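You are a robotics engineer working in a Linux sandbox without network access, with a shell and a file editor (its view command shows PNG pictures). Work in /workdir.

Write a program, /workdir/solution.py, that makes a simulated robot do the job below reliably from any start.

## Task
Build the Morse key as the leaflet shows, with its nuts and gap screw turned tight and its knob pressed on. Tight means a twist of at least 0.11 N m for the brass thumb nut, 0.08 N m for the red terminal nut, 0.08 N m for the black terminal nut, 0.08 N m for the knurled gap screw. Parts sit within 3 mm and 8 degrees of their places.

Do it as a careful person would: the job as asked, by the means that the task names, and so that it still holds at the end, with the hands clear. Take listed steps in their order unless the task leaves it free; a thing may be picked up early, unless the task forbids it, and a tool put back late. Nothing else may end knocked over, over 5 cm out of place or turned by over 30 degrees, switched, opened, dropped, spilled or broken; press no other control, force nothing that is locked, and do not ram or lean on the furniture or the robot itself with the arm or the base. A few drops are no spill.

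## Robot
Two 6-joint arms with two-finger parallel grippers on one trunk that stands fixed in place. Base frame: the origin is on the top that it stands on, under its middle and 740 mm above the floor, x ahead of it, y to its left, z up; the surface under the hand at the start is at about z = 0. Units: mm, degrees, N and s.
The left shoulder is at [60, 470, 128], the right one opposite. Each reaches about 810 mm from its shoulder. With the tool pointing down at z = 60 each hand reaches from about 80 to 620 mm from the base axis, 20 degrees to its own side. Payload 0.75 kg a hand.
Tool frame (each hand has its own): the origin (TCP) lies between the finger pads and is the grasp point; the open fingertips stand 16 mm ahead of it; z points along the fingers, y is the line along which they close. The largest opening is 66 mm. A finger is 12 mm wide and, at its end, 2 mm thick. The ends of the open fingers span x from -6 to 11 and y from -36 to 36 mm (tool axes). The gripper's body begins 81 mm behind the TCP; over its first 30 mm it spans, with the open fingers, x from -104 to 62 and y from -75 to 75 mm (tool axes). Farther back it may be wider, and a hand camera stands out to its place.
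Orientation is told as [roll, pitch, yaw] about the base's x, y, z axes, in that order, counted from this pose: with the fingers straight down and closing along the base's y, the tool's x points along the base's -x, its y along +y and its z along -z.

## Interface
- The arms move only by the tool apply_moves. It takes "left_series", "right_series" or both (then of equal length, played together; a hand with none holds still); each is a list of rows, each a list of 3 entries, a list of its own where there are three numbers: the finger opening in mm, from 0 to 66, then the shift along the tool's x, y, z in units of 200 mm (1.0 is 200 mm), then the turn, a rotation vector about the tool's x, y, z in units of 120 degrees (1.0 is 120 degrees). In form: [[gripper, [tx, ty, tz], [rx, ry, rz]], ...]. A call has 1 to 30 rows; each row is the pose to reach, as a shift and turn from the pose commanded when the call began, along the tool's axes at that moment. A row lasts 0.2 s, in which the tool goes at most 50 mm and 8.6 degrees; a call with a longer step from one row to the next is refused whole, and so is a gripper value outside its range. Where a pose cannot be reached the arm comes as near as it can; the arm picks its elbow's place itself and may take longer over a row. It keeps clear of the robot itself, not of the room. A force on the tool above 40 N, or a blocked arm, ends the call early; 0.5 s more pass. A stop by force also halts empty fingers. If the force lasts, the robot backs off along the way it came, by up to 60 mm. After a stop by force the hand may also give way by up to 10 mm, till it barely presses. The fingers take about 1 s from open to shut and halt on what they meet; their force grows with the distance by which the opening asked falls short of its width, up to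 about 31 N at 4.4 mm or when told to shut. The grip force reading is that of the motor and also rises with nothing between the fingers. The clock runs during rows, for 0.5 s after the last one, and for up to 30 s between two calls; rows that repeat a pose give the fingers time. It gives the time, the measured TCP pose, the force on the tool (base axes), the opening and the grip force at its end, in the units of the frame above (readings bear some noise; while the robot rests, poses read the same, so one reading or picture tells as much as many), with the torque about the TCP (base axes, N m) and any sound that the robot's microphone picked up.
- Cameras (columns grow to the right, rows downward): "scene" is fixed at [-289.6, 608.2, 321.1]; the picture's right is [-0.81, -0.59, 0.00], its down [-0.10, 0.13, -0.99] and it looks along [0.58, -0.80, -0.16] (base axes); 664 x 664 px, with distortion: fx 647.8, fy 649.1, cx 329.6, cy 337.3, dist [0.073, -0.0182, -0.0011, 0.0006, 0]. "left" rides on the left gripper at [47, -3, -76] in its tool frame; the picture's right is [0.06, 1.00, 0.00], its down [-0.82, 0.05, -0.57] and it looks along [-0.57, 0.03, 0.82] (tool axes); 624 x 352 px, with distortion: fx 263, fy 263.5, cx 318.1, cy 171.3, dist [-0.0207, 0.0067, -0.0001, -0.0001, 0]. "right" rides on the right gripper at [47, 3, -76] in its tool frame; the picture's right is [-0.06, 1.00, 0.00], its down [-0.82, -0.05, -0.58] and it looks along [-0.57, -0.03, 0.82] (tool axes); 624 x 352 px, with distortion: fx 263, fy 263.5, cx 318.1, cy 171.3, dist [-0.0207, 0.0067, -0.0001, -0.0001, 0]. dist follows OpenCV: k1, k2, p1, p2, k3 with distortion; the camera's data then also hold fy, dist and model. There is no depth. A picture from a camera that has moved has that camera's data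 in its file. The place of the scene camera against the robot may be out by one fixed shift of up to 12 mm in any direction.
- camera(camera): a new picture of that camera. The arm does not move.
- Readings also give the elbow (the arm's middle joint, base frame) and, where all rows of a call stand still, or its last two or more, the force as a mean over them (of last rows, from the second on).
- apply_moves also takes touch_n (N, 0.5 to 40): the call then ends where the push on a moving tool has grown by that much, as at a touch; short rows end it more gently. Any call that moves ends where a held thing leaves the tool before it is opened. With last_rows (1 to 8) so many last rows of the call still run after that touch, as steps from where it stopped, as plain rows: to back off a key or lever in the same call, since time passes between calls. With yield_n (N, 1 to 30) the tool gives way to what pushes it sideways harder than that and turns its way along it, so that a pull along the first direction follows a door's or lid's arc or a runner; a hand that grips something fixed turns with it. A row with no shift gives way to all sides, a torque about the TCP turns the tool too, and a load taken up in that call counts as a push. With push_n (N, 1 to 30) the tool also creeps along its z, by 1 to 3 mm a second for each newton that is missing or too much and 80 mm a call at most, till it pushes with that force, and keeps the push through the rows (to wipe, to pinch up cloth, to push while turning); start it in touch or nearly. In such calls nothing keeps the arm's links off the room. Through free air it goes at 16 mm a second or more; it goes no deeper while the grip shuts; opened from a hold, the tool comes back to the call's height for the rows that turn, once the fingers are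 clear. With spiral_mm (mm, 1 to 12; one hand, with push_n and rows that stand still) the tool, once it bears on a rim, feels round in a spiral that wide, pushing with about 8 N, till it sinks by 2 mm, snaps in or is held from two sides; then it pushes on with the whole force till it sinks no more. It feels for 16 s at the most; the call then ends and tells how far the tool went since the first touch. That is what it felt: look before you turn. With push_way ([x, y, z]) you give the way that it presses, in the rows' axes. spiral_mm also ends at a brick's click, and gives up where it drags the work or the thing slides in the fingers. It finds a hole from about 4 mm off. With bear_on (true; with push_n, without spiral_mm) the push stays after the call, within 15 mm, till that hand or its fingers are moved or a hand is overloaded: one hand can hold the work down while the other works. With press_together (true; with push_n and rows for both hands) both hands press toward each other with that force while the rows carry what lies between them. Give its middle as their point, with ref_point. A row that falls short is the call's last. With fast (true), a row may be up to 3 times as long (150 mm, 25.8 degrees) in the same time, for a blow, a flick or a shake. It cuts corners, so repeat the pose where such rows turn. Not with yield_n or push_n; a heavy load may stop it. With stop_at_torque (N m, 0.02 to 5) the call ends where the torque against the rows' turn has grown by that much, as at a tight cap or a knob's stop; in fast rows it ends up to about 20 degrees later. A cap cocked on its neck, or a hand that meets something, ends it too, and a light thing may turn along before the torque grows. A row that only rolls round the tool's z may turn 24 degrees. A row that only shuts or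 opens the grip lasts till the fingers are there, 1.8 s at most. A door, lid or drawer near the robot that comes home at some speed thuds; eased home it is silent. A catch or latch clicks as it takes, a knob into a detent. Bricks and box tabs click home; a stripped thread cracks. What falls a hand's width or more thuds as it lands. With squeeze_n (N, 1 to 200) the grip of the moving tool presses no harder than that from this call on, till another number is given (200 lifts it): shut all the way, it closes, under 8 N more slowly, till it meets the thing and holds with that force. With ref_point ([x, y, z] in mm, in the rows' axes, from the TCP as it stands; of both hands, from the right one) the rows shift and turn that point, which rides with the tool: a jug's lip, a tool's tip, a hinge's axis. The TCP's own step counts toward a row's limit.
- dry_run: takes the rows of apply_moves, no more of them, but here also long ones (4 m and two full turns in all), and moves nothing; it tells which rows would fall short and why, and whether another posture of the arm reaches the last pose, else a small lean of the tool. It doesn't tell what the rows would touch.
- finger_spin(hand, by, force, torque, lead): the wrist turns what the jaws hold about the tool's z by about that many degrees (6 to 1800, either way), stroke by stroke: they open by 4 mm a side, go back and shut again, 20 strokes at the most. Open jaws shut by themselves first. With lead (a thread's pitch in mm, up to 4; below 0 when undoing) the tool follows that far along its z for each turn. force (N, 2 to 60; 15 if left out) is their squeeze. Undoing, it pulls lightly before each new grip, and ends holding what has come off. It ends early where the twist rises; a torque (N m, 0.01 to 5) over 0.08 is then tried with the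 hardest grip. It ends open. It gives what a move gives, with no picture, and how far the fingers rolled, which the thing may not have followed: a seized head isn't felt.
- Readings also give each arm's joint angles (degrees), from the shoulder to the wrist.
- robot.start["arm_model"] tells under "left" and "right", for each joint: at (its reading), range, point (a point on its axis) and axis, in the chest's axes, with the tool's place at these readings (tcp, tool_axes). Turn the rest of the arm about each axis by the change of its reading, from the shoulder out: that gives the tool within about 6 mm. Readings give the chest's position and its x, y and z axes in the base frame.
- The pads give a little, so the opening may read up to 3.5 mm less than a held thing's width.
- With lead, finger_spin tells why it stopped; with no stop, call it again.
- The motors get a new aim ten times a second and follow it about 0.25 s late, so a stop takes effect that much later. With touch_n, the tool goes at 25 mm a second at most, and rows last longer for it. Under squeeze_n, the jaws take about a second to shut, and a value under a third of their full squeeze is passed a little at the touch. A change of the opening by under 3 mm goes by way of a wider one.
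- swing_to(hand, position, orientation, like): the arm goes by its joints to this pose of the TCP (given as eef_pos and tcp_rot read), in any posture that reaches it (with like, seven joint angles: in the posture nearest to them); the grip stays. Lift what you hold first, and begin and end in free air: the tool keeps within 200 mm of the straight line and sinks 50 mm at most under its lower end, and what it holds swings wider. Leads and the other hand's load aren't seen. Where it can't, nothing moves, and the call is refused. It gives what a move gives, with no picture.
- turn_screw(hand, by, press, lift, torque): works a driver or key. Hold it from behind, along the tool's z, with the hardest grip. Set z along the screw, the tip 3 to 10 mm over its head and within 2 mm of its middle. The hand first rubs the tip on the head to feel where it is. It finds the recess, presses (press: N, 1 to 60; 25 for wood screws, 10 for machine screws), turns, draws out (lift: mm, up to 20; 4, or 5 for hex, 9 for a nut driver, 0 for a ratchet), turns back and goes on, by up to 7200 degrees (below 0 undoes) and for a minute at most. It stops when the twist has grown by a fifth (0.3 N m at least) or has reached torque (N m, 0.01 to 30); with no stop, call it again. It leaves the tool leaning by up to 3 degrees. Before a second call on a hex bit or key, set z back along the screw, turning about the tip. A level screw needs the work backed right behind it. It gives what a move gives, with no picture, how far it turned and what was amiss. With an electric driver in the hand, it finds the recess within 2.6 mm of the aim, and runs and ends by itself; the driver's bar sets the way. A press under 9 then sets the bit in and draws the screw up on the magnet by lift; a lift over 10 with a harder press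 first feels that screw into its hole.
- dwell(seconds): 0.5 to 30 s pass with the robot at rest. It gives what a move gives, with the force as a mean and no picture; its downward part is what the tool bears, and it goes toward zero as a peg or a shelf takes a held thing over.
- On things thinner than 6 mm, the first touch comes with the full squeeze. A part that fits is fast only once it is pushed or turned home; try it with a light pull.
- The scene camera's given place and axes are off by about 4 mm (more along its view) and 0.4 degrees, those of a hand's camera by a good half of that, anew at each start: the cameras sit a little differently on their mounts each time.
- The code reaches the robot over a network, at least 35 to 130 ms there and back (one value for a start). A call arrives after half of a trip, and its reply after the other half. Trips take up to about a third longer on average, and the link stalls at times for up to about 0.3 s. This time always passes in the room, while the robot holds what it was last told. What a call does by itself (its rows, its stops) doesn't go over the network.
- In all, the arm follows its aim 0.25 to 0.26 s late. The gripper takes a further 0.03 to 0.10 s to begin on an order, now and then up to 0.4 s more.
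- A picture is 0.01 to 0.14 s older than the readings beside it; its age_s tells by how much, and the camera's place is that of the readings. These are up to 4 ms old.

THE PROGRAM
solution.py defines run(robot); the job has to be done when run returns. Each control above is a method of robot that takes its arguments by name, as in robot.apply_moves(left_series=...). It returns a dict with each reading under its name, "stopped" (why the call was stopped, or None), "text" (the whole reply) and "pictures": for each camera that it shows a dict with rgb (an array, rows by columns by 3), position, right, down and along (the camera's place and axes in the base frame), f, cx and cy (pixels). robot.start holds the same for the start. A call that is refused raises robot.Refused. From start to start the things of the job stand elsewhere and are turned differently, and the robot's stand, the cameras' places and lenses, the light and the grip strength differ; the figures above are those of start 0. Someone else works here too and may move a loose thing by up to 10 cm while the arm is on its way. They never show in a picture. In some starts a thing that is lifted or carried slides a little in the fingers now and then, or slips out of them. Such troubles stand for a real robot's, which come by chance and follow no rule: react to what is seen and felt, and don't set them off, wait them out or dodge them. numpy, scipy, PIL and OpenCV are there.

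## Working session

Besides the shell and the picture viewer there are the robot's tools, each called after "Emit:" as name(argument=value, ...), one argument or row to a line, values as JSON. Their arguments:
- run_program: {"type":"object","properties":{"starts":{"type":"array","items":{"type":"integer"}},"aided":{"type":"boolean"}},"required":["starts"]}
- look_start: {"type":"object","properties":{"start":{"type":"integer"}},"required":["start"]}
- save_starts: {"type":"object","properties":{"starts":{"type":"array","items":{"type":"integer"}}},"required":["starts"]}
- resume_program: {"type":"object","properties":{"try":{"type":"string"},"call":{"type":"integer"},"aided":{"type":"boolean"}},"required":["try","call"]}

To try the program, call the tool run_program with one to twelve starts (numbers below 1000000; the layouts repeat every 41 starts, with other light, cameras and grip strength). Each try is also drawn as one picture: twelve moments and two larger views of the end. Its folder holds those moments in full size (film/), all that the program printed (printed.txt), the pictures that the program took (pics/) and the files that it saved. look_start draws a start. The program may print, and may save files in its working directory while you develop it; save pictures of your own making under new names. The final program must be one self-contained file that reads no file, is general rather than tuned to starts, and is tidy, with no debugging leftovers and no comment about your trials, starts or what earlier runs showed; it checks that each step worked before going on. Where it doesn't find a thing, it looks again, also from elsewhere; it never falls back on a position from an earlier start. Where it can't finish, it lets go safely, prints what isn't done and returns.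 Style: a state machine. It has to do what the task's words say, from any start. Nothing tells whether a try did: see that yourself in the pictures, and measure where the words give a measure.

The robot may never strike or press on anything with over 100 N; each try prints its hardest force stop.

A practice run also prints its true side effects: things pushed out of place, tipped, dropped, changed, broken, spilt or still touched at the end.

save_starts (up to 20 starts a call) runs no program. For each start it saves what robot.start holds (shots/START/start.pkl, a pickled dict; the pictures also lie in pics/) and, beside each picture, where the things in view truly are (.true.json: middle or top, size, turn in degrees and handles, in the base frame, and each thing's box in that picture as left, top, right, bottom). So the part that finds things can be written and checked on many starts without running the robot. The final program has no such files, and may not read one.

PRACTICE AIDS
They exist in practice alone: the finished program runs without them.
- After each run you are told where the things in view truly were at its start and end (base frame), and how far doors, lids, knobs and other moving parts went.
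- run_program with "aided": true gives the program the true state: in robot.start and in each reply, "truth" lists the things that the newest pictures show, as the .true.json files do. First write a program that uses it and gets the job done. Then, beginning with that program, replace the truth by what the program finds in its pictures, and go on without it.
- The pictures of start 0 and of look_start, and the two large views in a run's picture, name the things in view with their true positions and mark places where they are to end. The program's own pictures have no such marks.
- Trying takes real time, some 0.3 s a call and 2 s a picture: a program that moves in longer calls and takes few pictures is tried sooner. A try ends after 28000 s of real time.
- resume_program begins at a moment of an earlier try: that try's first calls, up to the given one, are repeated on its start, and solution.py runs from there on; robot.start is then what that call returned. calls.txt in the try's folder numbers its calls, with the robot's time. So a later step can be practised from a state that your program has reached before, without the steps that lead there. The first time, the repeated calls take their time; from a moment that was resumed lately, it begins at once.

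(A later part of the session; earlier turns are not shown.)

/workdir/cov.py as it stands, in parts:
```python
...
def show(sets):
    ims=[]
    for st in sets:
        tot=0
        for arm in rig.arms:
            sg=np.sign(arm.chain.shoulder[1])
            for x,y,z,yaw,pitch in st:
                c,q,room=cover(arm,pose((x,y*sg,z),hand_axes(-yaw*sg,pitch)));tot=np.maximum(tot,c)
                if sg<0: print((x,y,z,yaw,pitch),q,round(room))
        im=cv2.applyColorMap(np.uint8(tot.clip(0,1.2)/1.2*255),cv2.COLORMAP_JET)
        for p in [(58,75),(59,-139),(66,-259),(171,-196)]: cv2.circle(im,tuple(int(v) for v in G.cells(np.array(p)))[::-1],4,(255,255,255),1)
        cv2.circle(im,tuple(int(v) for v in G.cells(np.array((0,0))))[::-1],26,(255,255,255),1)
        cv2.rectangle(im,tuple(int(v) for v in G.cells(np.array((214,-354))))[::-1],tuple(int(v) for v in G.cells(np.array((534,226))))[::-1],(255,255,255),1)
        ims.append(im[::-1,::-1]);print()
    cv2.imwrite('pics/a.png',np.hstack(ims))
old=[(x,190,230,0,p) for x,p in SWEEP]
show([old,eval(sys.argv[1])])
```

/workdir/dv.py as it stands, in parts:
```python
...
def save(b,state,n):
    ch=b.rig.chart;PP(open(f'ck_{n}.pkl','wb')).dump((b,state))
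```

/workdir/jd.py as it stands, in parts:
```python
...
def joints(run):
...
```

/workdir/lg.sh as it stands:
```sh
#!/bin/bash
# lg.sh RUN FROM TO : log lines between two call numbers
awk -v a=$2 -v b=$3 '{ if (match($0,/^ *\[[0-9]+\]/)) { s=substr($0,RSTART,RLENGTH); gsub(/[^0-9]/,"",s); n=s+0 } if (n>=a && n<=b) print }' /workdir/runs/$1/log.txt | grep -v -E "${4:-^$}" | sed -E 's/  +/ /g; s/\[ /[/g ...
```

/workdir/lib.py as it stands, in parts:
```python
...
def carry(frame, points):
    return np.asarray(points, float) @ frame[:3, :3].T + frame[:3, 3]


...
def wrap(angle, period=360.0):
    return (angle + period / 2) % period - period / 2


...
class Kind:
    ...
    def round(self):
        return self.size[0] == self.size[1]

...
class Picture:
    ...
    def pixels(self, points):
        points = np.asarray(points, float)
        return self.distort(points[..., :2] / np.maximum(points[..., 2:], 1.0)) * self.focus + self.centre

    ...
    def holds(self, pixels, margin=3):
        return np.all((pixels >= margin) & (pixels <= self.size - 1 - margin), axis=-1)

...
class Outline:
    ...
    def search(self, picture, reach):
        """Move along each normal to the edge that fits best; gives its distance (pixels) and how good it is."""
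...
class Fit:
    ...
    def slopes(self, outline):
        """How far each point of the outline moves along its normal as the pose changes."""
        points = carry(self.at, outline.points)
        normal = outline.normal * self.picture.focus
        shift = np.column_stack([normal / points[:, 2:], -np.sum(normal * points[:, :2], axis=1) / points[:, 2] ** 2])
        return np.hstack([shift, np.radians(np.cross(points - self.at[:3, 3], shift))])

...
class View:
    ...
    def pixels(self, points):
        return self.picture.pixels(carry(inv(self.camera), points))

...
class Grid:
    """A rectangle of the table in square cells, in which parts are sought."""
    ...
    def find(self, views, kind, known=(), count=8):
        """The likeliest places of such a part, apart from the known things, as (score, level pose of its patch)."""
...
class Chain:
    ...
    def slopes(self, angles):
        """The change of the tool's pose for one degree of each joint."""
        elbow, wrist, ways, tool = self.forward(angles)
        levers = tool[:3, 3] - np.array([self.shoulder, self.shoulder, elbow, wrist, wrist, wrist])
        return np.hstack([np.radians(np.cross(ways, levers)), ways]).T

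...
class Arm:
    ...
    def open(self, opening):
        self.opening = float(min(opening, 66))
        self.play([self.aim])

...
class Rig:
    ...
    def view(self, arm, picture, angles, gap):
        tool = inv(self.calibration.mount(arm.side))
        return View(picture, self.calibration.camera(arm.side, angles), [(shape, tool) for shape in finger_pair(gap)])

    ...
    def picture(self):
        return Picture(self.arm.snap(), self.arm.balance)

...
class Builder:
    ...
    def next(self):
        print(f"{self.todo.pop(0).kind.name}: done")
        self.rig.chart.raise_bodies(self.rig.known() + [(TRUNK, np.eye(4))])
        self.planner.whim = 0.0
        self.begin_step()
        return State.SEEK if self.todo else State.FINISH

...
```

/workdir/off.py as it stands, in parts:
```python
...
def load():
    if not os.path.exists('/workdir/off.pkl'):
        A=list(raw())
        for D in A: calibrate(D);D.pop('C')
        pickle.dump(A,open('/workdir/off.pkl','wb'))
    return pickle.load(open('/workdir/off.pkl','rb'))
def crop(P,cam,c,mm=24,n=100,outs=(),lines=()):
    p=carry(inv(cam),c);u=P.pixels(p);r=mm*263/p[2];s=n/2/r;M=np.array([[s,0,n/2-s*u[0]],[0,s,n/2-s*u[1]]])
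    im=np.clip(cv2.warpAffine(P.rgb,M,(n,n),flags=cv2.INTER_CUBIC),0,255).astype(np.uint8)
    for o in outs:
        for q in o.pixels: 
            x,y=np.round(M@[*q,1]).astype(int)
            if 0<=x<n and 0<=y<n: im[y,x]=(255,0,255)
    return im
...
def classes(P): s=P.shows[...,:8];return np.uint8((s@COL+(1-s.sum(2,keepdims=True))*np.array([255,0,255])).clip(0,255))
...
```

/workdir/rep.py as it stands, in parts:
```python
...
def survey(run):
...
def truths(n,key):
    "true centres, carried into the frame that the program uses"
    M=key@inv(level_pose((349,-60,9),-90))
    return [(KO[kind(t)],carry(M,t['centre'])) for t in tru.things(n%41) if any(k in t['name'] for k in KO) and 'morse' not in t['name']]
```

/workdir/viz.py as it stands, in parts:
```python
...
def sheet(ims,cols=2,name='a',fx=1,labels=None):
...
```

View /workdir/pics/a.png

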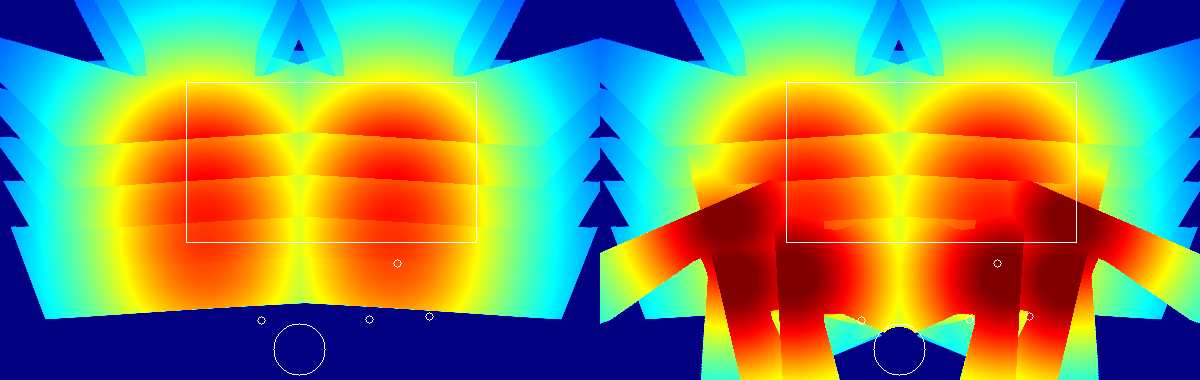

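```bash
cd /workdir; export OMP_NUM_THREADS=1 OPENBLAS_NUM_THREADS=1; grep -m1 -h sightings runs/029_start52/log.txt | cut -c1-600; cat > t.py <<'E'
from rep import *
V,key=survey('029_start52');T=truths(52,key);print([(k.name[:6],c.round()) for k,c in T if k is thumb_nut])
c=[c for k,c in T if k is thumb_nut and c[0]<200][0];ims=[];im2=[]
for v in V:
    w=view(v);u=w.pixels(c)
    if w.picture.holds(u) and carry(inv(w.camera),c)[2]>0:
        P=w.picture;ims.append(crop(P,w.camera,c,50,200));rgb=P.rgb;P.shows;P.rgb=np.float32(classes(P));im2.append(crop(P,w.camera,c,50,200));P.rgb=rgb
viz.sheet(ims+im2,len(ims))
print([(round(s,2),a[:2,3]) for s,a in Grid(*TABLE_AREA).find([view(v) for v in V],thumb_nut,[(BASE,key)])])
E
python3 t.py; cat src/28_palette.py
```

```text
  sightings {'coil spri': [(0.5, 540, -34), (0.4, 410, 264)], 'contact s': [(0.42, 222, -116), (0.39, 236, -76)], 'lever': [(0.63, 484, -64), (0.19, 484, 28)], 'bridge': [(0.87, 420, 124), (0.19, 426, -36)], 'brass thu': [(0.75, 428, -16), (-0.05, 488, -130)], 'gap screw': [(0.86, 270, 112), (0.5, 172, -198)], 'finger di': [(0.91, 446, -242), (0.12, 98, -382)], 'knob': [(0.81, 376, -232), (0.16, 422, -488)], 'black ter': [(0.57, 242, -176), (0.24, 438, -524)], 'red termi': [(0.69, 138, -4), (0.13, 166, 332)]}
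[('brass ', array([ 172., -198.,    7.])), ('brass ', array([427., -14.,  16.]))]
[(0.75, array([428., -16.])), (0.45, array([ 488., -130.])), (0.4, array([488., -22.])), (0.37, array([488., -64.])), (0.36, array([488.,  -2.])), (0.35, array([488., -44.])), (0.28, array([488., -84.])), (0.28, array([ 488., -110.]))]

# The colours of each stuff, once the board is balanced to BOARD_COLOUR: share, middle tone and spread of the tone.
BOARD_COLOUR = np.array([84.0, 110.0, 90.0])
PALETTE = [
    (GREEN, 0.8, (5.65, -0.084, 0.023), (0.22, 0.009, 0.006)),
    (GREEN, 0.2, (5.15, -0.080, 0.025), (0.25, 0.012, 0.008)),
    (TABLE, 0.7, (6.22, 0.018, 0.049), (0.20, 0.005, 0.006)),
    (TABLE, 0.3, (5.75, 0.020, 0.057), (0.25, 0.006, 0.008)),
    (BLACK, 0.25, (4.45, -0.045, 0.028), (0.28, 0.034, 0.016)),
    (BLACK, 0.45, (4.88, 0.010, 0.020), (0.20, 0.010, 0.010)),
    (BLACK, 0.3, (5.25, 0.005, 0.007), (0.30, 0.006, 0.006)),
    (BRASS, 0.6, (5.35, 0.076, 0.259), (0.60, 0.041, 0.042)),
    (BRASS, 0.1, (6.45, 0.040, 0.200), (0.12, 0.035, 0.045)),
    (BRASS, 0.3, (5.70, 0.107, 0.266), (0.30, 0.012, 0.018)),
    (RED, 0.65, (5.42, 0.379, 0.226), (0.35, 0.045, 0.028)),
    (RED, 0.35, (5.85, 0.214, 0.122), (0.30, 0.050, 0.030)),
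    (STEEL, 0.7, (5.85, 0.004, 0.019), (0.27, 0.006, 0.008)),
    (STEEL, 0.3, (6.44, 0.001, 0.005), (0.20, 0.005, 0.009)),
    (BLUE, 0.5, (4.79, -0.074, -0.067), (0.35, 0.024, 0.036)),
    (BLUE, 0.5, (5.32, -0.059, -0.070), (0.28, 0.016, 0.022)),
    (WOOD, 1.0, (5.70, 0.072, 0.150), (0.35, 0.014, 0.018)),
    (FINGER, 1.0, (4.72, 0.002, 0.031), (0.30, 0.014, 0.013)),
    (HOLE, 1.0, (4.5, 0.02, 0.1), (0.6, 0.1, 0.15)),
]
```

View /workdir/pics/a.png

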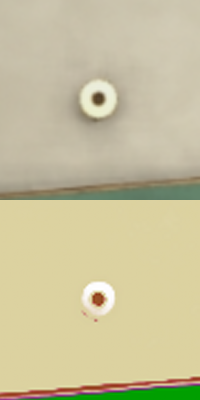

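```bash
cd /workdir; cat jl.py; echo
```

```text
from jd import *
run,side,a,b=sys.argv[1],sys.argv[2],int(sys.argv[3]),int(sys.argv[4]);np.set_printoptions(precision=1)
ch,(n,ok,cnt,t,aim,q,load,ft,gap)=joints(run)[side]
def rtz(a,i):
    p=ch.tool(a)[:3,3]-ch.tool(q[i0])[:3,3];return turn([0,0,-q[i0][0]])@p
I=np.flatnonzero((n>=a)&(n<=b));i0=I[0];print('q',q[i0])
f=lambda v:' '.join(f'{x:5.1f}' for x in v)
for i in I: print(n[i],f'{cnt[i]:2d} da',f((aim[i]-aim[i-1])[:5]),'| dq',f((q[i]-q[i-1])[:5]),'| lag',f(wrap(aim-q)[i,1:3]),'| rtz',f(rtz(q[i],i)),'| F',f(turn([0,0,-q[i][0]])@ft[i,:3]))
```

```bash
cd /workdir; export OMP_NUM_THREADS=1 OPENBLAS_NUM_THREADS=1; cat jd.py; cat > t.py <<'E'
from jd import *
np.set_printoptions(precision=2,suppress=True)
R=[]
for run in ['029_start41','029_start43','029_start57','029_start67','029_start51','029_start52']:
    J=joints(run)
    for side in J:
        ch,(n,ok,cnt,t,aim,q,load,ft,gap)=J[side]
        for i in range(1,len(n)):
            if ok[i] and ok[i-1]: R.append((side=='left',int(run[-2:]),*wrap(aim[i]-aim[i-1]),*wrap(q[i]-q[i-1]),*wrap(aim[i]-q[i]),*wrap(aim[i-1]-q[i-1]),cnt[i],gap[i]))
R=np.array(R,float);np.save('/tmp/R.npy',R);da,dq,lag,lag0=(R[:,2+6*k:8+6*k] for k in range(4))
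for j in range(6):
    for name,m in(('big+',da[:,j]>5),('big-',da[:,j]<-5),('small+',(da[:,j]>.3)&(da[:,j]<2)&(R[:,-2]<4)),('small-',(da[:,j]<-.3)&(da[:,j]>-2)&(R[:,-2]<4))):
        if m.sum()>3: print(j,name,m.sum(),'lag',np.percentile(lag[m,j],[10,50,90]),'follow',np.percentile(dq[m,j]/da[m,j],[10,50,90]))
E
python3 t.py
```

```text
"joint data from a log: aims and measured angles"
import pickle,sys,numpy as np
from lib import *
np.set_printoptions(precision=2,suppress=True,linewidth=200)
def joints(run):
    L=pickle.load(open(f'/workdir/runs/{run}/log.pkl','rb'));st=L[0][2];out={}
    for side in('left','right'):
        ch=Chain(st,side);aim=read_tool(st,side);rows=[];ok=True
        for n,(nm,k,r) in enumerate(L):
            if nm=='swing_to' and k['hand']==side:
                aim=read_tool({side+'_eef_pos':k['position'],side+'_tcp_rot':k['orientation']},side);ok=True;cnt=0
            elif nm=='apply_moves' and side+'_series' in k:
                S=k[side+'_series'];cnt=len(S);tools=[aim@pose(np.array(s[1])*200,turn(np.array(s[2])*120)) for s in S]
                if r['stopped'] and "row's line" in r['text']:
                    got=read_tool(r,side);line=[between(a,b,sh) for a,b in zip([aim]+tools,tools) for sh in np.linspace(0,1,21)]
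                    aim=min(line,key=lambda t:norm(offset(t,got)));ok=False
                elif r['stopped'] or 'out of reach' in r['text']: aim=read_tool(r,side);ok=False
                else: aim=tools[-1]
            else: continue
            q=ch.solve(read_tool(r,side));rows.append((n,ok,cnt,r['time'],ch.solve(aim),q,ch.loads(q),np.array(r[side+'_ft_force']+r[side+'_wrist_torque']),r[side+'_finger_gap']))
        out[side]=ch,[np.array(c) for c in zip(*rows)]
    return out
if __name__=='__main__':
  for run in('028_start15','028_start38'):
    for side,(ch,(n,ok,cnt,t,aim,q,load,ft,gap)) in joints(run).items():
        dq=np.diff(q,axis=0,prepend=q[:1]);da=np.diff(aim,axis=0,prepend=aim[:1]);lag=wrap(aim-q);print(run,side,len(n),ok.sum())
        for j in range(6):
            s=''
            for sg in(1,-1):
                m=ok&(sg*dq[:,j]>.3)&(sg*da[:,j]>.3)&(np.abs(da[:,j])<(6 if j<5 else 400))
                if m.sum()>3: s+=f'  {sg:+d}: n{m.sum():3d} lag {np.percentile(lag[m,j],[10,50,90])} load {load[m,j].mean():.2f}'
            print(' j',j,s)
0 big+ 127 lag [-0.48 -0.05  0.28] follow [0.98 1.   1.02]
0 big- 126 lag [-0.28 -0.04  0.27] follow [0.98 1.   1.02]
0 small+ 10 lag [-0.07  0.17  0.39] follow [0.61 1.01 1.09]
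0 small- 14 lag [-0.13  0.01  0.12] follow [0.94 1.01 1.07]
1 big+ 152 lag [-0.4  -0.04  0.66] follow [0.84 0.98 1.03]
1 big- 175 lag [-1.51 -0.54  0.21] follow [0.79 0.97 1.06]
1 small+ 199 lag [-0.39  0.07  0.65] follow [0.42 0.95 1.34]
1 small- 61 lag [-1.   -0.5   0.05] follow [-0.12  0.    0.18]
2 big+ 168 lag [-0.35  0.07  0.5 ] follow [0.92 0.97 1.01]
2 big- 241 lag [-1.25 -0.46  0.85] follow [0.84 0.98 1.05]
2 small+ 459 lag [-0.18  0.25  0.79] follow [0.2  0.83 1.59]
2 small- 44 lag [-0.7  -0.07  0.29] follow [-0.21  0.03  0.22]
3 big+ 195 lag [-0.57  0.21  0.53] follow [0.94 0.98 1.02]
3 big- 201 lag [-0.45 -0.13  0.32] follow [0.95 0.98 1.03]
3 small+ 100 lag [0.08 0.52 0.9 ] follow [0.06 0.71 1.33]
3 small- 49 lag [-0.6  -0.09  0.34] follow [0.01 0.6  1.46]
4 big+ 294 lag [-0.39  0.16  0.62] follow [0.94 0.98 1.04]
4 big- 250 lag [-0.56 -0.22  0.17] follow [0.95 0.99 1.04]
4 small+ 51 lag [-0.46 -0.03  0.28] follow [-0.29  0.08  0.98]
4 small- 796 lag [-0.71 -0.34  0.03] follow [0.23 0.87 1.54]
5 big+ 323 lag [-0.53 -0.08  0.33] follow [0.96 1.   1.01]
5 big- 293 lag [-0.43  0.03  0.55] follow [0.98 1.   1.01]
5 small+ 83 lag [-0.29  0.08  0.34] follow [0.33 1.03 1.38]
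5 small- 87 lag [-0.4  -0.1   0.13] follow [0.1  0.91 1.33]
```

```bash
cd /workdir; for r in runs/029_*; do awk -v r=${r#runs/029_start} '/: INSERT/{k=$3" "$4; s=""} /stir/{s=s" "$2":"$4} /push -2/{ if (s!="") print r,k,s; s="" }' $r/log.txt; done | head -50; W=130 N=70 ./lg.sh 029_start67 335 395 'seen|lever'
```

```text
41 coil spring:  1.2:25.2
41 brass thumb  1.2:63.9 2.0:62.6
41 gap screw:  1.2:44.5 2.0:37.0
41 knob: INSERT  1.2:57.0
41 black terminal  1.2:32.9
43 lever: INSERT  1.2:45.6 2.0:43.2 3.0:42.9
43 gap screw:  1.2:43.4
44 contact stud:  1.2:25.9 2.0:22.4
44 lever: INSERT  1.2:46.6 2.0:42.1
52 bridge: INSERT  1.2:54.0
52 brass thumb  1.2:61.7
57 lever: INSERT  1.2:42.0 2.0:38.6
57 bridge: INSERT  1.2:62.5
57 brass thumb  1.2:60.9
57 gap screw:  1.2:39.5 2.0:35.4
57 knob: INSERT  1.2:57.1 2.0:53.1
59 coil spring:  1.2:29.4 2.0:24.0
63 contact stud:  1.2:22.9
67 coil spring:  1.2:30.2 2.0:29.0 3.0:25.6
67 contact stud:  1.2:22.3
67 bridge: INSERT  1.2:49.4
67 brass thumb  1.2:59.9
67 brass thumb  1.2:64.6 2.0:64.4 3.0:63.5
[335] t=546 brass thumb nut: CHECK
 [336] base q0.64 n709 [1.4 1.4 2.2] 
[336] t=546 brass thumb nut: NEXT
brass thumb nut: done
[336] t=546 brass thumb nut: SEEK
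 [339] base q0.33 n519 [-1.9 0.9 -0.5] 
 [339] identify brass thumb nut s15 c [169.9 112.4 6.5] tilt 0 head 0 true [171, 113, 7] z0 0.0 tilt 0 yaw -108.0
[339] t=554 brass thumb nut: GRASP
 plan right yaw -120 lean 6 grip 6 open 35 cost 0.6 joints [80. 52. 48. -2. 75. -161.] 0.5s
 [343] base q0.00 n0 [0. 0. 0.] 
 [345] base q0.00 n0 [0. 0. 0.] 
 [348] settle x3 miss [0.4 -0.1 2.4] F[-3 -18 -1] lead -9.9 r46
 [348] settle x0 miss [0.4 -0.1 -0.6] F[-3 -18 -1] lead -9.9 r46
 [349] shut gap 17.7
 [350] base q0.00 n0 [0. 0. 0.] 
[351] t=581 brass thumb nut: INSERT
 [353] base q0.44 n1048 [-1.1 1.1 0.3] 
 [357] settle x4 miss [0.6 -0.9 9.3] F[5 7 -1] lead -16.0 r66
 [358] base q0.44 n1126 [0.2 0.3 0.4] 
 [365] settle x7 miss [-1. -1.6 2.9] F[1 2 -3] lead -15.3 r66
 [368] bear_down x3 miss [-1.4 -1.4 0.7] F[4 5 3] lead -9.9 r66
 [368] bear_down x0 miss [-1.4 -1.4 -7.3] F[4 5 3] lead -9.9 r66
 stir 1.2 h 65.6 F[6 9 1] lead -10.6
 [370] bear_down x1 miss [-1.1 -1. -6.5] F[6 10 6] lead -8.2 r67
 stir 2.0 h 65.5 F[3 4 3] lead -8.2
 [371] bear_down x0 miss [-1. -0.1 -6.5] F[3 4 3] lead -8.2 r67
 stir 3.0 h 65.3 F[3 3 5] lead -8.4
 [373] bear_down x1 miss [-2.2 -0.3 -6.3] F[2 4 5] lead -6.3 r67
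brass thumb nut: it didn't go in
[374] t=613 brass thumb nut: INSERT
 [376] base q0.39 n922 [-0.3 0.3 -0.3] 
 [378] settle x2 miss [-0.1 0.7 2. ] F[2 4 3] lead -7.9 r64
 [379] base q0.38 n909 [0.3 -0.2 0.1] 
 [386] settle x7 miss [-0.1 -0.6 2.5] F[-4 -8 -1] lead -8.8 r65
 [389] bear_down x3 miss [-1.5 -2.9 1.8] F[0 -1 3] lead -5.1 r65
 [390] bear_down x1 miss [-2.1 -3.3 -5.7] F[4 6 10] lead -3.3 r65
 stir 1.2 h 64.6 F[4 6 8] lead -3.5
 [391] bear_down x0 miss [-2.8 -4. -5.6] F[4 6 8] lead -3.5 r66
 stir 2.0 h 64.4 F[4 5 8] lead -3.7
 [393] bear_down x1 miss [-4.1 -4.5 -4.8] F[3 5 10] lead -1.4 r66
 stir 3.0 h 63.5 F[4 6 9] lead -1.7
 [394] bear_down x0 miss [-4.5 -3.4 -4.5] F[4 6 9] lead -1.7 r66
 push -2 z 90.1 F[3 3 0] lead -11.7
```

```bash
cd /workdir; export OMP_NUM_THREADS=1 OPENBLAS_NUM_THREADS=1; cat > t.py <<'E'
from jd import *
np.set_printoptions(precision=2,suppress=True)
R=[]
for run in ['028_start15','028_start38','029_start41','029_start43','029_start57','029_start67','029_start51','029_start52']:
    J=joints(run)
    for side in J:
        ch,(n,ok,cnt,t,aim,q,load,ft,gap)=J[side]
        tau=np.array([np.degrees(ch.slopes(a)[:3]).T@f[:3]/1000+ch.slopes(a)[3:].T@f[3:] for a,f in zip(q,ft)])
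        for i in range(1,len(n)):
            if ok[i] and ok[i-1]: R.append((side=='left',int(run[-2:]),*wrap(aim[i]-aim[i-1]),*wrap(q[i]-q[i-1]),*wrap(aim[i]-q[i]),*tau[i],*tau[i-1],*load[i],*q[i],*ft[i],cnt[i],gap[i],n[i]))
R=np.array(R,float);np.save('/tmp/R.npy',R)
E
python3 t.py; cat > t2.py <<'E'
import numpy as np
np.set_printoptions(precision=2,suppress=True,linewidth=200)
R=np.load('/tmp/R.npy');da,dq,lag,tau,tau0,load,q,ft=(R[:,2+6*k:8+6*k] for k in range(8));P=lambda v:np.percentile(v,[5,25,50,75,95])
small=(R[:,-3]<4)
for s in np.unique(R[:,1]):
  for side in (0,1):
    m0=(R[:,1]==s)&(R[:,0]==side);o=f'{s:.0f}{"rl"[side]}'
    m=m0&small&(da[:,1]>.05)&(da[:,2]>.05)&(dq[:,1]>.6*da[:,1])&(dq[:,2]>.6*da[:,2])
    if m.sum()>5: print(o,m.sum(),'t1',P(tau[m,1]),'t2',P(tau[m,2]),'Fz',P(ft[m,2]))
for j in (1,2,3,4,0):
    m=small&(np.abs(da[:,j])>.3)&(np.abs(dq[:,j])<.05)
    if m.sum()>5: print('kp',j,m.sum(),P((tau-tau0)[m,j]/(da-dq)[m,j]))
m=small&(da[:,1]>.05)&(da[:,2]>.05)&(dq[:,1]>.6*da[:,1])&(dq[:,2]>.6*da[:,2])
for lo,hi in((20,40),(40,55),(55,70),(70,90),(90,140)):
    k=m&(q[:,2]>lo)&(q[:,2]<hi);print(lo,k.sum(),'t1',P(tau[k,1]),'t2',P(tau[k,2]),'Fz',P(ft[k,2]),'load',load[k,1:3].mean(0))
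E
python3 t2.py
```

```text
15r 37 t1 [-2.09 -1.76 -1.57 -1.29 -0.84] t2 [-1.76 -1.33 -1.13 -0.83 -0.6 ] Fz [2.46 3.   3.5  3.8  4.52]
38r 45 t1 [-2.44 -1.95 -1.64 -1.26 -0.93] t2 [-2.39 -1.88 -1.56 -1.27 -0.63] Fz [2.42 3.6  4.   4.7  5.3 ]
38l 15 t1 [-2.11 -1.86 -1.76 -1.6  -1.06] t2 [-1.94 -1.64 -1.44 -1.09 -0.06] Fz [2.45 3.25 3.7  3.9  4.52]
41r 62 t1 [-2.61 -2.05 -1.8  -1.48 -0.82] t2 [-2.16 -1.79 -1.64 -1.28 -0.14] Fz [2.2  3.55 4.05 4.5  5.19]
41l 25 t1 [-2.48 -2.06 -1.87 -1.55 -1.24] t2 [-1.96 -1.56 -1.37 -1.16 -0.57] Fz [2.62 3.2  3.7  4.1  4.98]
43r 47 t1 [-2.06 -1.8  -1.54 -1.26 -0.35] t2 [-1.93 -1.53 -1.37 -1.11  0.23] Fz [1.41 3.   3.4  4.05 4.77]
43l 13 t1 [-2.34 -2.12 -1.49 -1.39 -1.12] t2 [-1.95 -1.61 -1.41 -1.28 -0.29] Fz [2.38 3.3  4.   4.   4.84]
51r 21 t1 [-2.46 -2.06 -1.83 -1.45 -0.77] t2 [-2.1  -1.64 -1.48 -0.99  0.8 ] Fz [1.7 3.1 4.  4.4 4.8]
52r 32 t1 [-2.33 -1.63 -1.5  -1.01 -0.66] t2 [-1.57 -1.24 -1.08 -0.78 -0.08] Fz [1.63 2.58 3.5  3.92 5.18]
57r 56 t1 [-2.31 -1.88 -1.58 -1.35 -1.19] t2 [-1.91 -1.63 -1.41 -1.14 -0.84] Fz [2.77 3.5  3.95 4.3  4.93]
67r 35 t1 [-2.24 -1.82 -1.63 -1.36 -0.86] t2 [-1.81 -1.41 -1.25 -1.06 -0.33] Fz [1.67 2.85 3.4  3.9  4.5 ]
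67l 6 t1 [-2.02 -1.79 -1.72 -1.57 -1.36] t2 [-2.68 -1.95 -1.63 -1.43 -1.33] Fz [2.42 3.57 4.1  4.25 4.52]
kp 1 54 [-13.61  -8.32  -5.77  -2.95   1.17]
kp 2 57 [-11.92  -5.62  -3.17   0.27   3.26]
kp 3 25 [-0.99 -0.65 -0.34 -0.06  0.37]
kp 4 66 [-5.81 -2.23 -0.65  0.64  4.95]Traceback (most recent call last):
  File "/workdir/t2.py", line 15, in <module>
    k=m&(q[:,2]>lo)&(q[:,2]<hi);print(lo,k.sum(),'t1',P(tau[k,1]),'t2',P(tau[k,2]),'Fz',P(ft[k,2]),'load',load[k,1:3].mean(0))
                                                      ~^^^^^^^^^^
  File "/workdir/t2.py", line 3, in <lambda>
    R=np.load('/tmp/R.npy');da,dq,lag,tau,tau0,load,q,ft=(R[:,2+6*k:8+6*k] for k in range(8));P=lambda v:np.percentile(v,[5,25,50,75,95])
                                                                                                         ~~~~~~~~~~~~~^^^^^^^^^^^^^^^^^^^
    return _quantile_unchecked(
        a, q, axis, out, overwrite_input, method, keepdims, weights)
    return _ureduce(a,
                    func=_quantile_ureduce_func,
    ...<5 lines>...
                    overwrite_input=overwrite_input,
                    method=method)
    r = func(a, **kwargs)
    result = _quantile(arr,
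                       quantiles=q,
    ...<2 lines>...
                       out=out,
                       weights=wgt)
    slices_having_nans = np.isnan(arr[-1, ...])
                                  ~~~^^^^^^^^^
IndexError: index -1 is out of bounds for axis 0 with size 0
```

```bash
cd /workdir; cat > t2.py <<'E'
import numpy as np
np.set_printoptions(precision=1,suppress=True,linewidth=200)
R=np.load('/tmp/R.npy');da,dq,lag,tau,tau0,load,q,ft=(R[:,2+6*k:8+6*k] for k in range(8));P=lambda v:np.percentile(v,[5,25,50,75,95])
small=(R[:,-3]<4)
m=small&(da[:,1]>.03)&(da[:,2]>.05)&(dq[:,1]>.6*da[:,1])&(dq[:,2]>.6*da[:,2])
for lo,hi in((0,45),(45,60),(60,75),(75,90),(90,110),(110,150)):
    k=m&(q[:,2]>lo)&(q[:,2]<hi)
    if k.sum(): print(lo,k.sum(),'t1',P(tau[k,1]),'t2',P(tau[k,2]),'Fz',P(ft[k,2]),'load',load[k,1:3].mean(0))
print('after lower_to');m=(R[:,-3]>6)&(np.abs(da[:,:3]).sum(1)>4)&(da[:,1]+da[:,2]>0)
print(m.sum(),P(ft[m,2]),P(tau[m,1]),P(tau[m,2]))
import collections
S=R[R[:,1]==67];S=S[(S[:,-1]>=344)&(S[:,-1]<=358)]
for r in S: print(int(r[-1]),int(r[-3]),'da',r[2:7],'dq',r[8:13],'lag',r[15:17],'tau',r[21:23],'Fz',r[46])
E
python3 t2.py
```

```text
0 8 t1 [-2.8 -2.4 -2.  -1.9  0.6] t2 [-2.6 -2.3 -1.7 -1.4  2.1] Fz [0.2 2.8 3.4 4.1 4.2] load [8.3 3.3]
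45 123 t1 [-2.5 -2.1 -1.8 -1.4 -0.8] t2 [-2.4 -1.9 -1.5 -1.1  0.3] Fz [1.6 2.8 3.4 4.  4.6] load [7.7 3.2]
60 117 t1 [-2.3 -1.9 -1.7 -1.5 -1. ] t2 [-1.9 -1.6 -1.4 -1.1  0. ] Fz [2.3 3.2 3.7 4.1 4.8] load [7.1 3.2]
75 117 t1 [-2.1 -1.8 -1.6 -1.2 -0.6] t2 [-1.9 -1.5 -1.3 -0.8  0.2] Fz [1.6 2.9 3.7 4.2 4.9] load [6.5 3.1]
90 55 t1 [-2.3 -1.8 -1.6 -1.4 -1.2] t2 [-2.  -1.6 -1.4 -1.1 -0.8] Fz [2.7 3.5 3.8 4.2 5.1] load [5.9 2.9]
110 43 t1 [-1.9 -1.5 -1.3 -1.2 -0.8] t2 [-1.8 -1.7 -1.4 -1.1 -0.8] Fz [3.3 3.8 4.3 4.7 5.1] load [4.3 2.5]
after lower_to
343 [-2.4  2.5  3.7  4.3  5. ] [-2.2 -1.7 -1.3 -0.6  0.8] [-3.1 -1.6 -1.3 -1.   2.9]
344 6 da [ 0.   1.5  1.8 -0.1 -3.6] dq [ 0.   1.3  2.5 -0.  -3.9] lag [-0.4 -0.3] tau [-1.5 -0.9] Fz 2.8
346 2 da [ 0.   0.3  0.9  0.5 -1.6] dq [-0.   0.9 -0.1  0.2 -0.7] lag [-1.   0.7] tau [-1.6 -0.5] Fz 3.4
347 1 da [ 0.   0.1  0.2  0.4 -0.4] dq [ 0.   0.   1.5  0.5 -1.5] lag [-0.9 -0.6] tau [-3.2 -3.6] Fz 3.8
348 1 da [-0.   0.  -0.  -0.1 -0.4] dq [ 0.   0.1 -0.7  0.   0.3] lag [-1.   0.1] tau [2.5 4.6] Fz -1.3
349 3 da [0. 0. 0. 0. 0.] dq [-0.   0.  -0.   0.1 -0.1] lag [-1.   0.1] tau [1.2 3.1] Fz 0.2
351 8 da [  0.   -2.5 -10.1   0.   10.5] dq [ 0.1 -1.3 -8.7 -0.2  9.6] lag [-2.2 -1.3] tau [2.2 0.2] Fz -4.6
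352 13 da [-25.9 -14.   23.7  -0.4  -4.2] dq [-25.9 -15.8  22.3  -0.4  -3.4] lag [-0.5  0.1] tau [-1.6 -1.1] Fz 3.4
354 2 da [ 0.5 -2.3  5.5 -0.7 -5.8] dq [ 0.2 -1.2  5.9 -0.6 -6.3] lag [-1.6 -0.2] tau [-1.4 -4.3] Fz 2.0
355 1 da [ 0.   0.  -0.   0.5 -0.4] dq [ 0.2 -0.1  0.2  0.  -0.3] lag [-1.5 -0.5] tau [-0.4 -2.5] Fz 0.5
356 1 da [ 0.   0.  -0.   0.  -0.4] dq [ 0.   0.  -0.1  0.4 -0.4] lag [-1.5 -0.4] tau [-0.7 -3.5] Fz 0.9
357 1 da [ 0.   0.  -0.  -0.4  0.1] dq [ 0.  -0.1  0.1 -0.1 -0.1] lag [-1.5 -0.5] tau [ 0.2 -1.8] Fz -1.2
```

```bash
cd /workdir; cat > ck.py <<'E'
import re,glob,sys,collections
D=collections.defaultdict(list)
for f in sorted(sum((glob.glob(f'runs/{p}*/log.txt') for p in sys.argv[1:]),[])):
    L=open(f).read().split('\n');prev=''
    for i,l in enumerate(L):
        m=re.match(r'\[\d+\] t=\d+ (.*): ([A-Z_]+)$',l)
        if not m: continue
        if m[2]=='CHECK':
            s=next((x for x in L[i+1:i+4] if ' seen s' in x),None)
            if s:
                k=re.search(r'seen s(-?\d+) q(\S+).*tilt (\d+) (?:key \[([^\]]*)\])?',s)
                D[m[1]+('' if prev=='INSERT' else ' '+prev[:3])].append(f'{k[1]}/{k[2][1:]}'+(f'z{float(k[4].split()[2]):.0f}' if k[4] else ''))
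        prev=m[2]
for k,v in D.items(): print(k,' '.join(v[:24]))
E
python3 ck.py 029
```

```text
coil spring 11/.57 14/.66 11/.68 14/.81 10/.57 19/.95 16/.78 18/.87 13/.65 11/.61 9/.62 14/.61
contact stud 14/.67 3/.33 17/.89 15/.69 11/.59 16/.72 13/.62 15/.67
lever 46/.49 41/.39 45/.48 52/.51 50/.52 61/.57 51/.52
bridge 70/.65 47/.69 44/.66 73/.72 64/.77 41/.64
brass thumb nut 12/.23 12/.20 8/.21 19/.26 11/.23 18/.23 16/.23 14/.21 7/.22 0/.08
brass thumb nut TIG 8/.25 13/.30 10/.25 18/.35 13/.31 10/.22 9/.19 16/.32 8/.21 -6/.06 -5/.06 -7/.05 -8/.05 -8/.05 -2/.08 -8/.04 -7/.05 -7/.05 -8/.05 -7/.05 -9/.04 -8/.05 -7/.05 -7/.05
gap screw 10/.39 14/.43 19/.53
gap screw TIG 28/.69 28/.70 28/.69
finger disc 43/.30 45/.31 46/.31
knob 26/.28 20/.22 32/.33
knob PRE 28/.31 33/.35 25/.29
black terminal nut 13/.25 14/.33
black terminal nut TIG 7/.35 7/.36
red terminal nut 15/.73
red terminal nut TIG 12/.69
```

```bash
cd /workdir; ls runs/029_start52/pics | head -8; ls runs/029_start52/pics | wc -l; head -12 runs/029_start52/calls.txt | cut -c1-100; du -sh runs; df -h /workdir | tail -1; python3 - <<'E'
import pickle,cv2,numpy as np,glob
L=pickle.load(open('runs/029_start52/log.pkl','rb'))
c=[(n,r) for n,(nm,k,r) in enumerate(L) if nm=='camera'];print([n for n,r in c][:5],len(c),sum('pictures' in r and bool(r['pictures']) for nm,k,r in L))
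f=sorted(glob.glob('runs/029_start52/pics/*.png'))[3];print(f);im=cv2.imread(f)[...,::-1];s=list(c[0][1]['pictures'].values())[0];print(np.abs(im.astype(int)-s['rgb']).max(),s.keys())
E
```

```text
000_left.json
000_left.png
000_right.json
000_right.png
000_scene.json
000_scene.png
004_left.json
004_left.png
234
1 2.0 s apply_moves
2 3.8 s apply_moves
3 4.9 s apply_moves
4 5.0 s camera
5 6.2 s apply_moves
6 6.4 s camera
7 7.6 s apply_moves
8 7.8 s camera
9 9.0 s apply_moves
10 9.3 s camera
11 10.6 s apply_moves
12 10.8 s camera
5.2G	runs
/dev/vda        252G  7.0G   75G   9% /
[4, 6, 8, 10, 12] 114 115
runs/029_start52/pics/004_left.png
0 dict_keys(['position', 'right', 'down', 'along', 'f', 'cx', 'cy', 'fy', 'dist', 'model', 'age_s', 'rgb'])
```

```bash
cd /workdir; export OMP_NUM_THREADS=1 OPENBLAS_NUM_THREADS=1; sed -i 's/^show(\[old,eval(sys.argv\[1\])\])/show(eval(sys.argv[1]))/; s/np.hstack(ims))/np.vstack([np.hstack(ims[:2]),np.hstack(ims[2:])]))/' cov.py; python3 cov.py "[[(x,a,230,y,p) for x,p in ((125,22),(190,18),(250,10),(300,2),(350,-7),(400,-16))] for a,y in ((190,0),(110,0),(250,40),(190,-30))]" | awk 'NR%7==1 || NR%7==6'
```

```text
(125, 190, 230, 0, 22) [ 63.  -9. 102.  20.  96.  64.] 24
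(400, 190, 230, 0, -16) [ 45.   8.  81. -11.  80.  45.] 41
(125, 110, 230, 0, 22) [69.  5. 86. 21. 97. 70.] 29
(400, 110, 230, 0, -16) [ 52.  21.  63. -13.  87.  51.] 39
(125, 250, 230, 40, 22) [ 65. -12. 106.  10. 106.  27.] 20
(400, 250, 230, 40, -16) [32. -2. 93.  2. 73. -9.] 31
(125, 190, 230, -30, 22) [ 62. -16. 109.  22.  86.  90.] 17
(400, 190, 230, -30, -16) [ 46.  13.  74. -16.  89.  76.] 37
```

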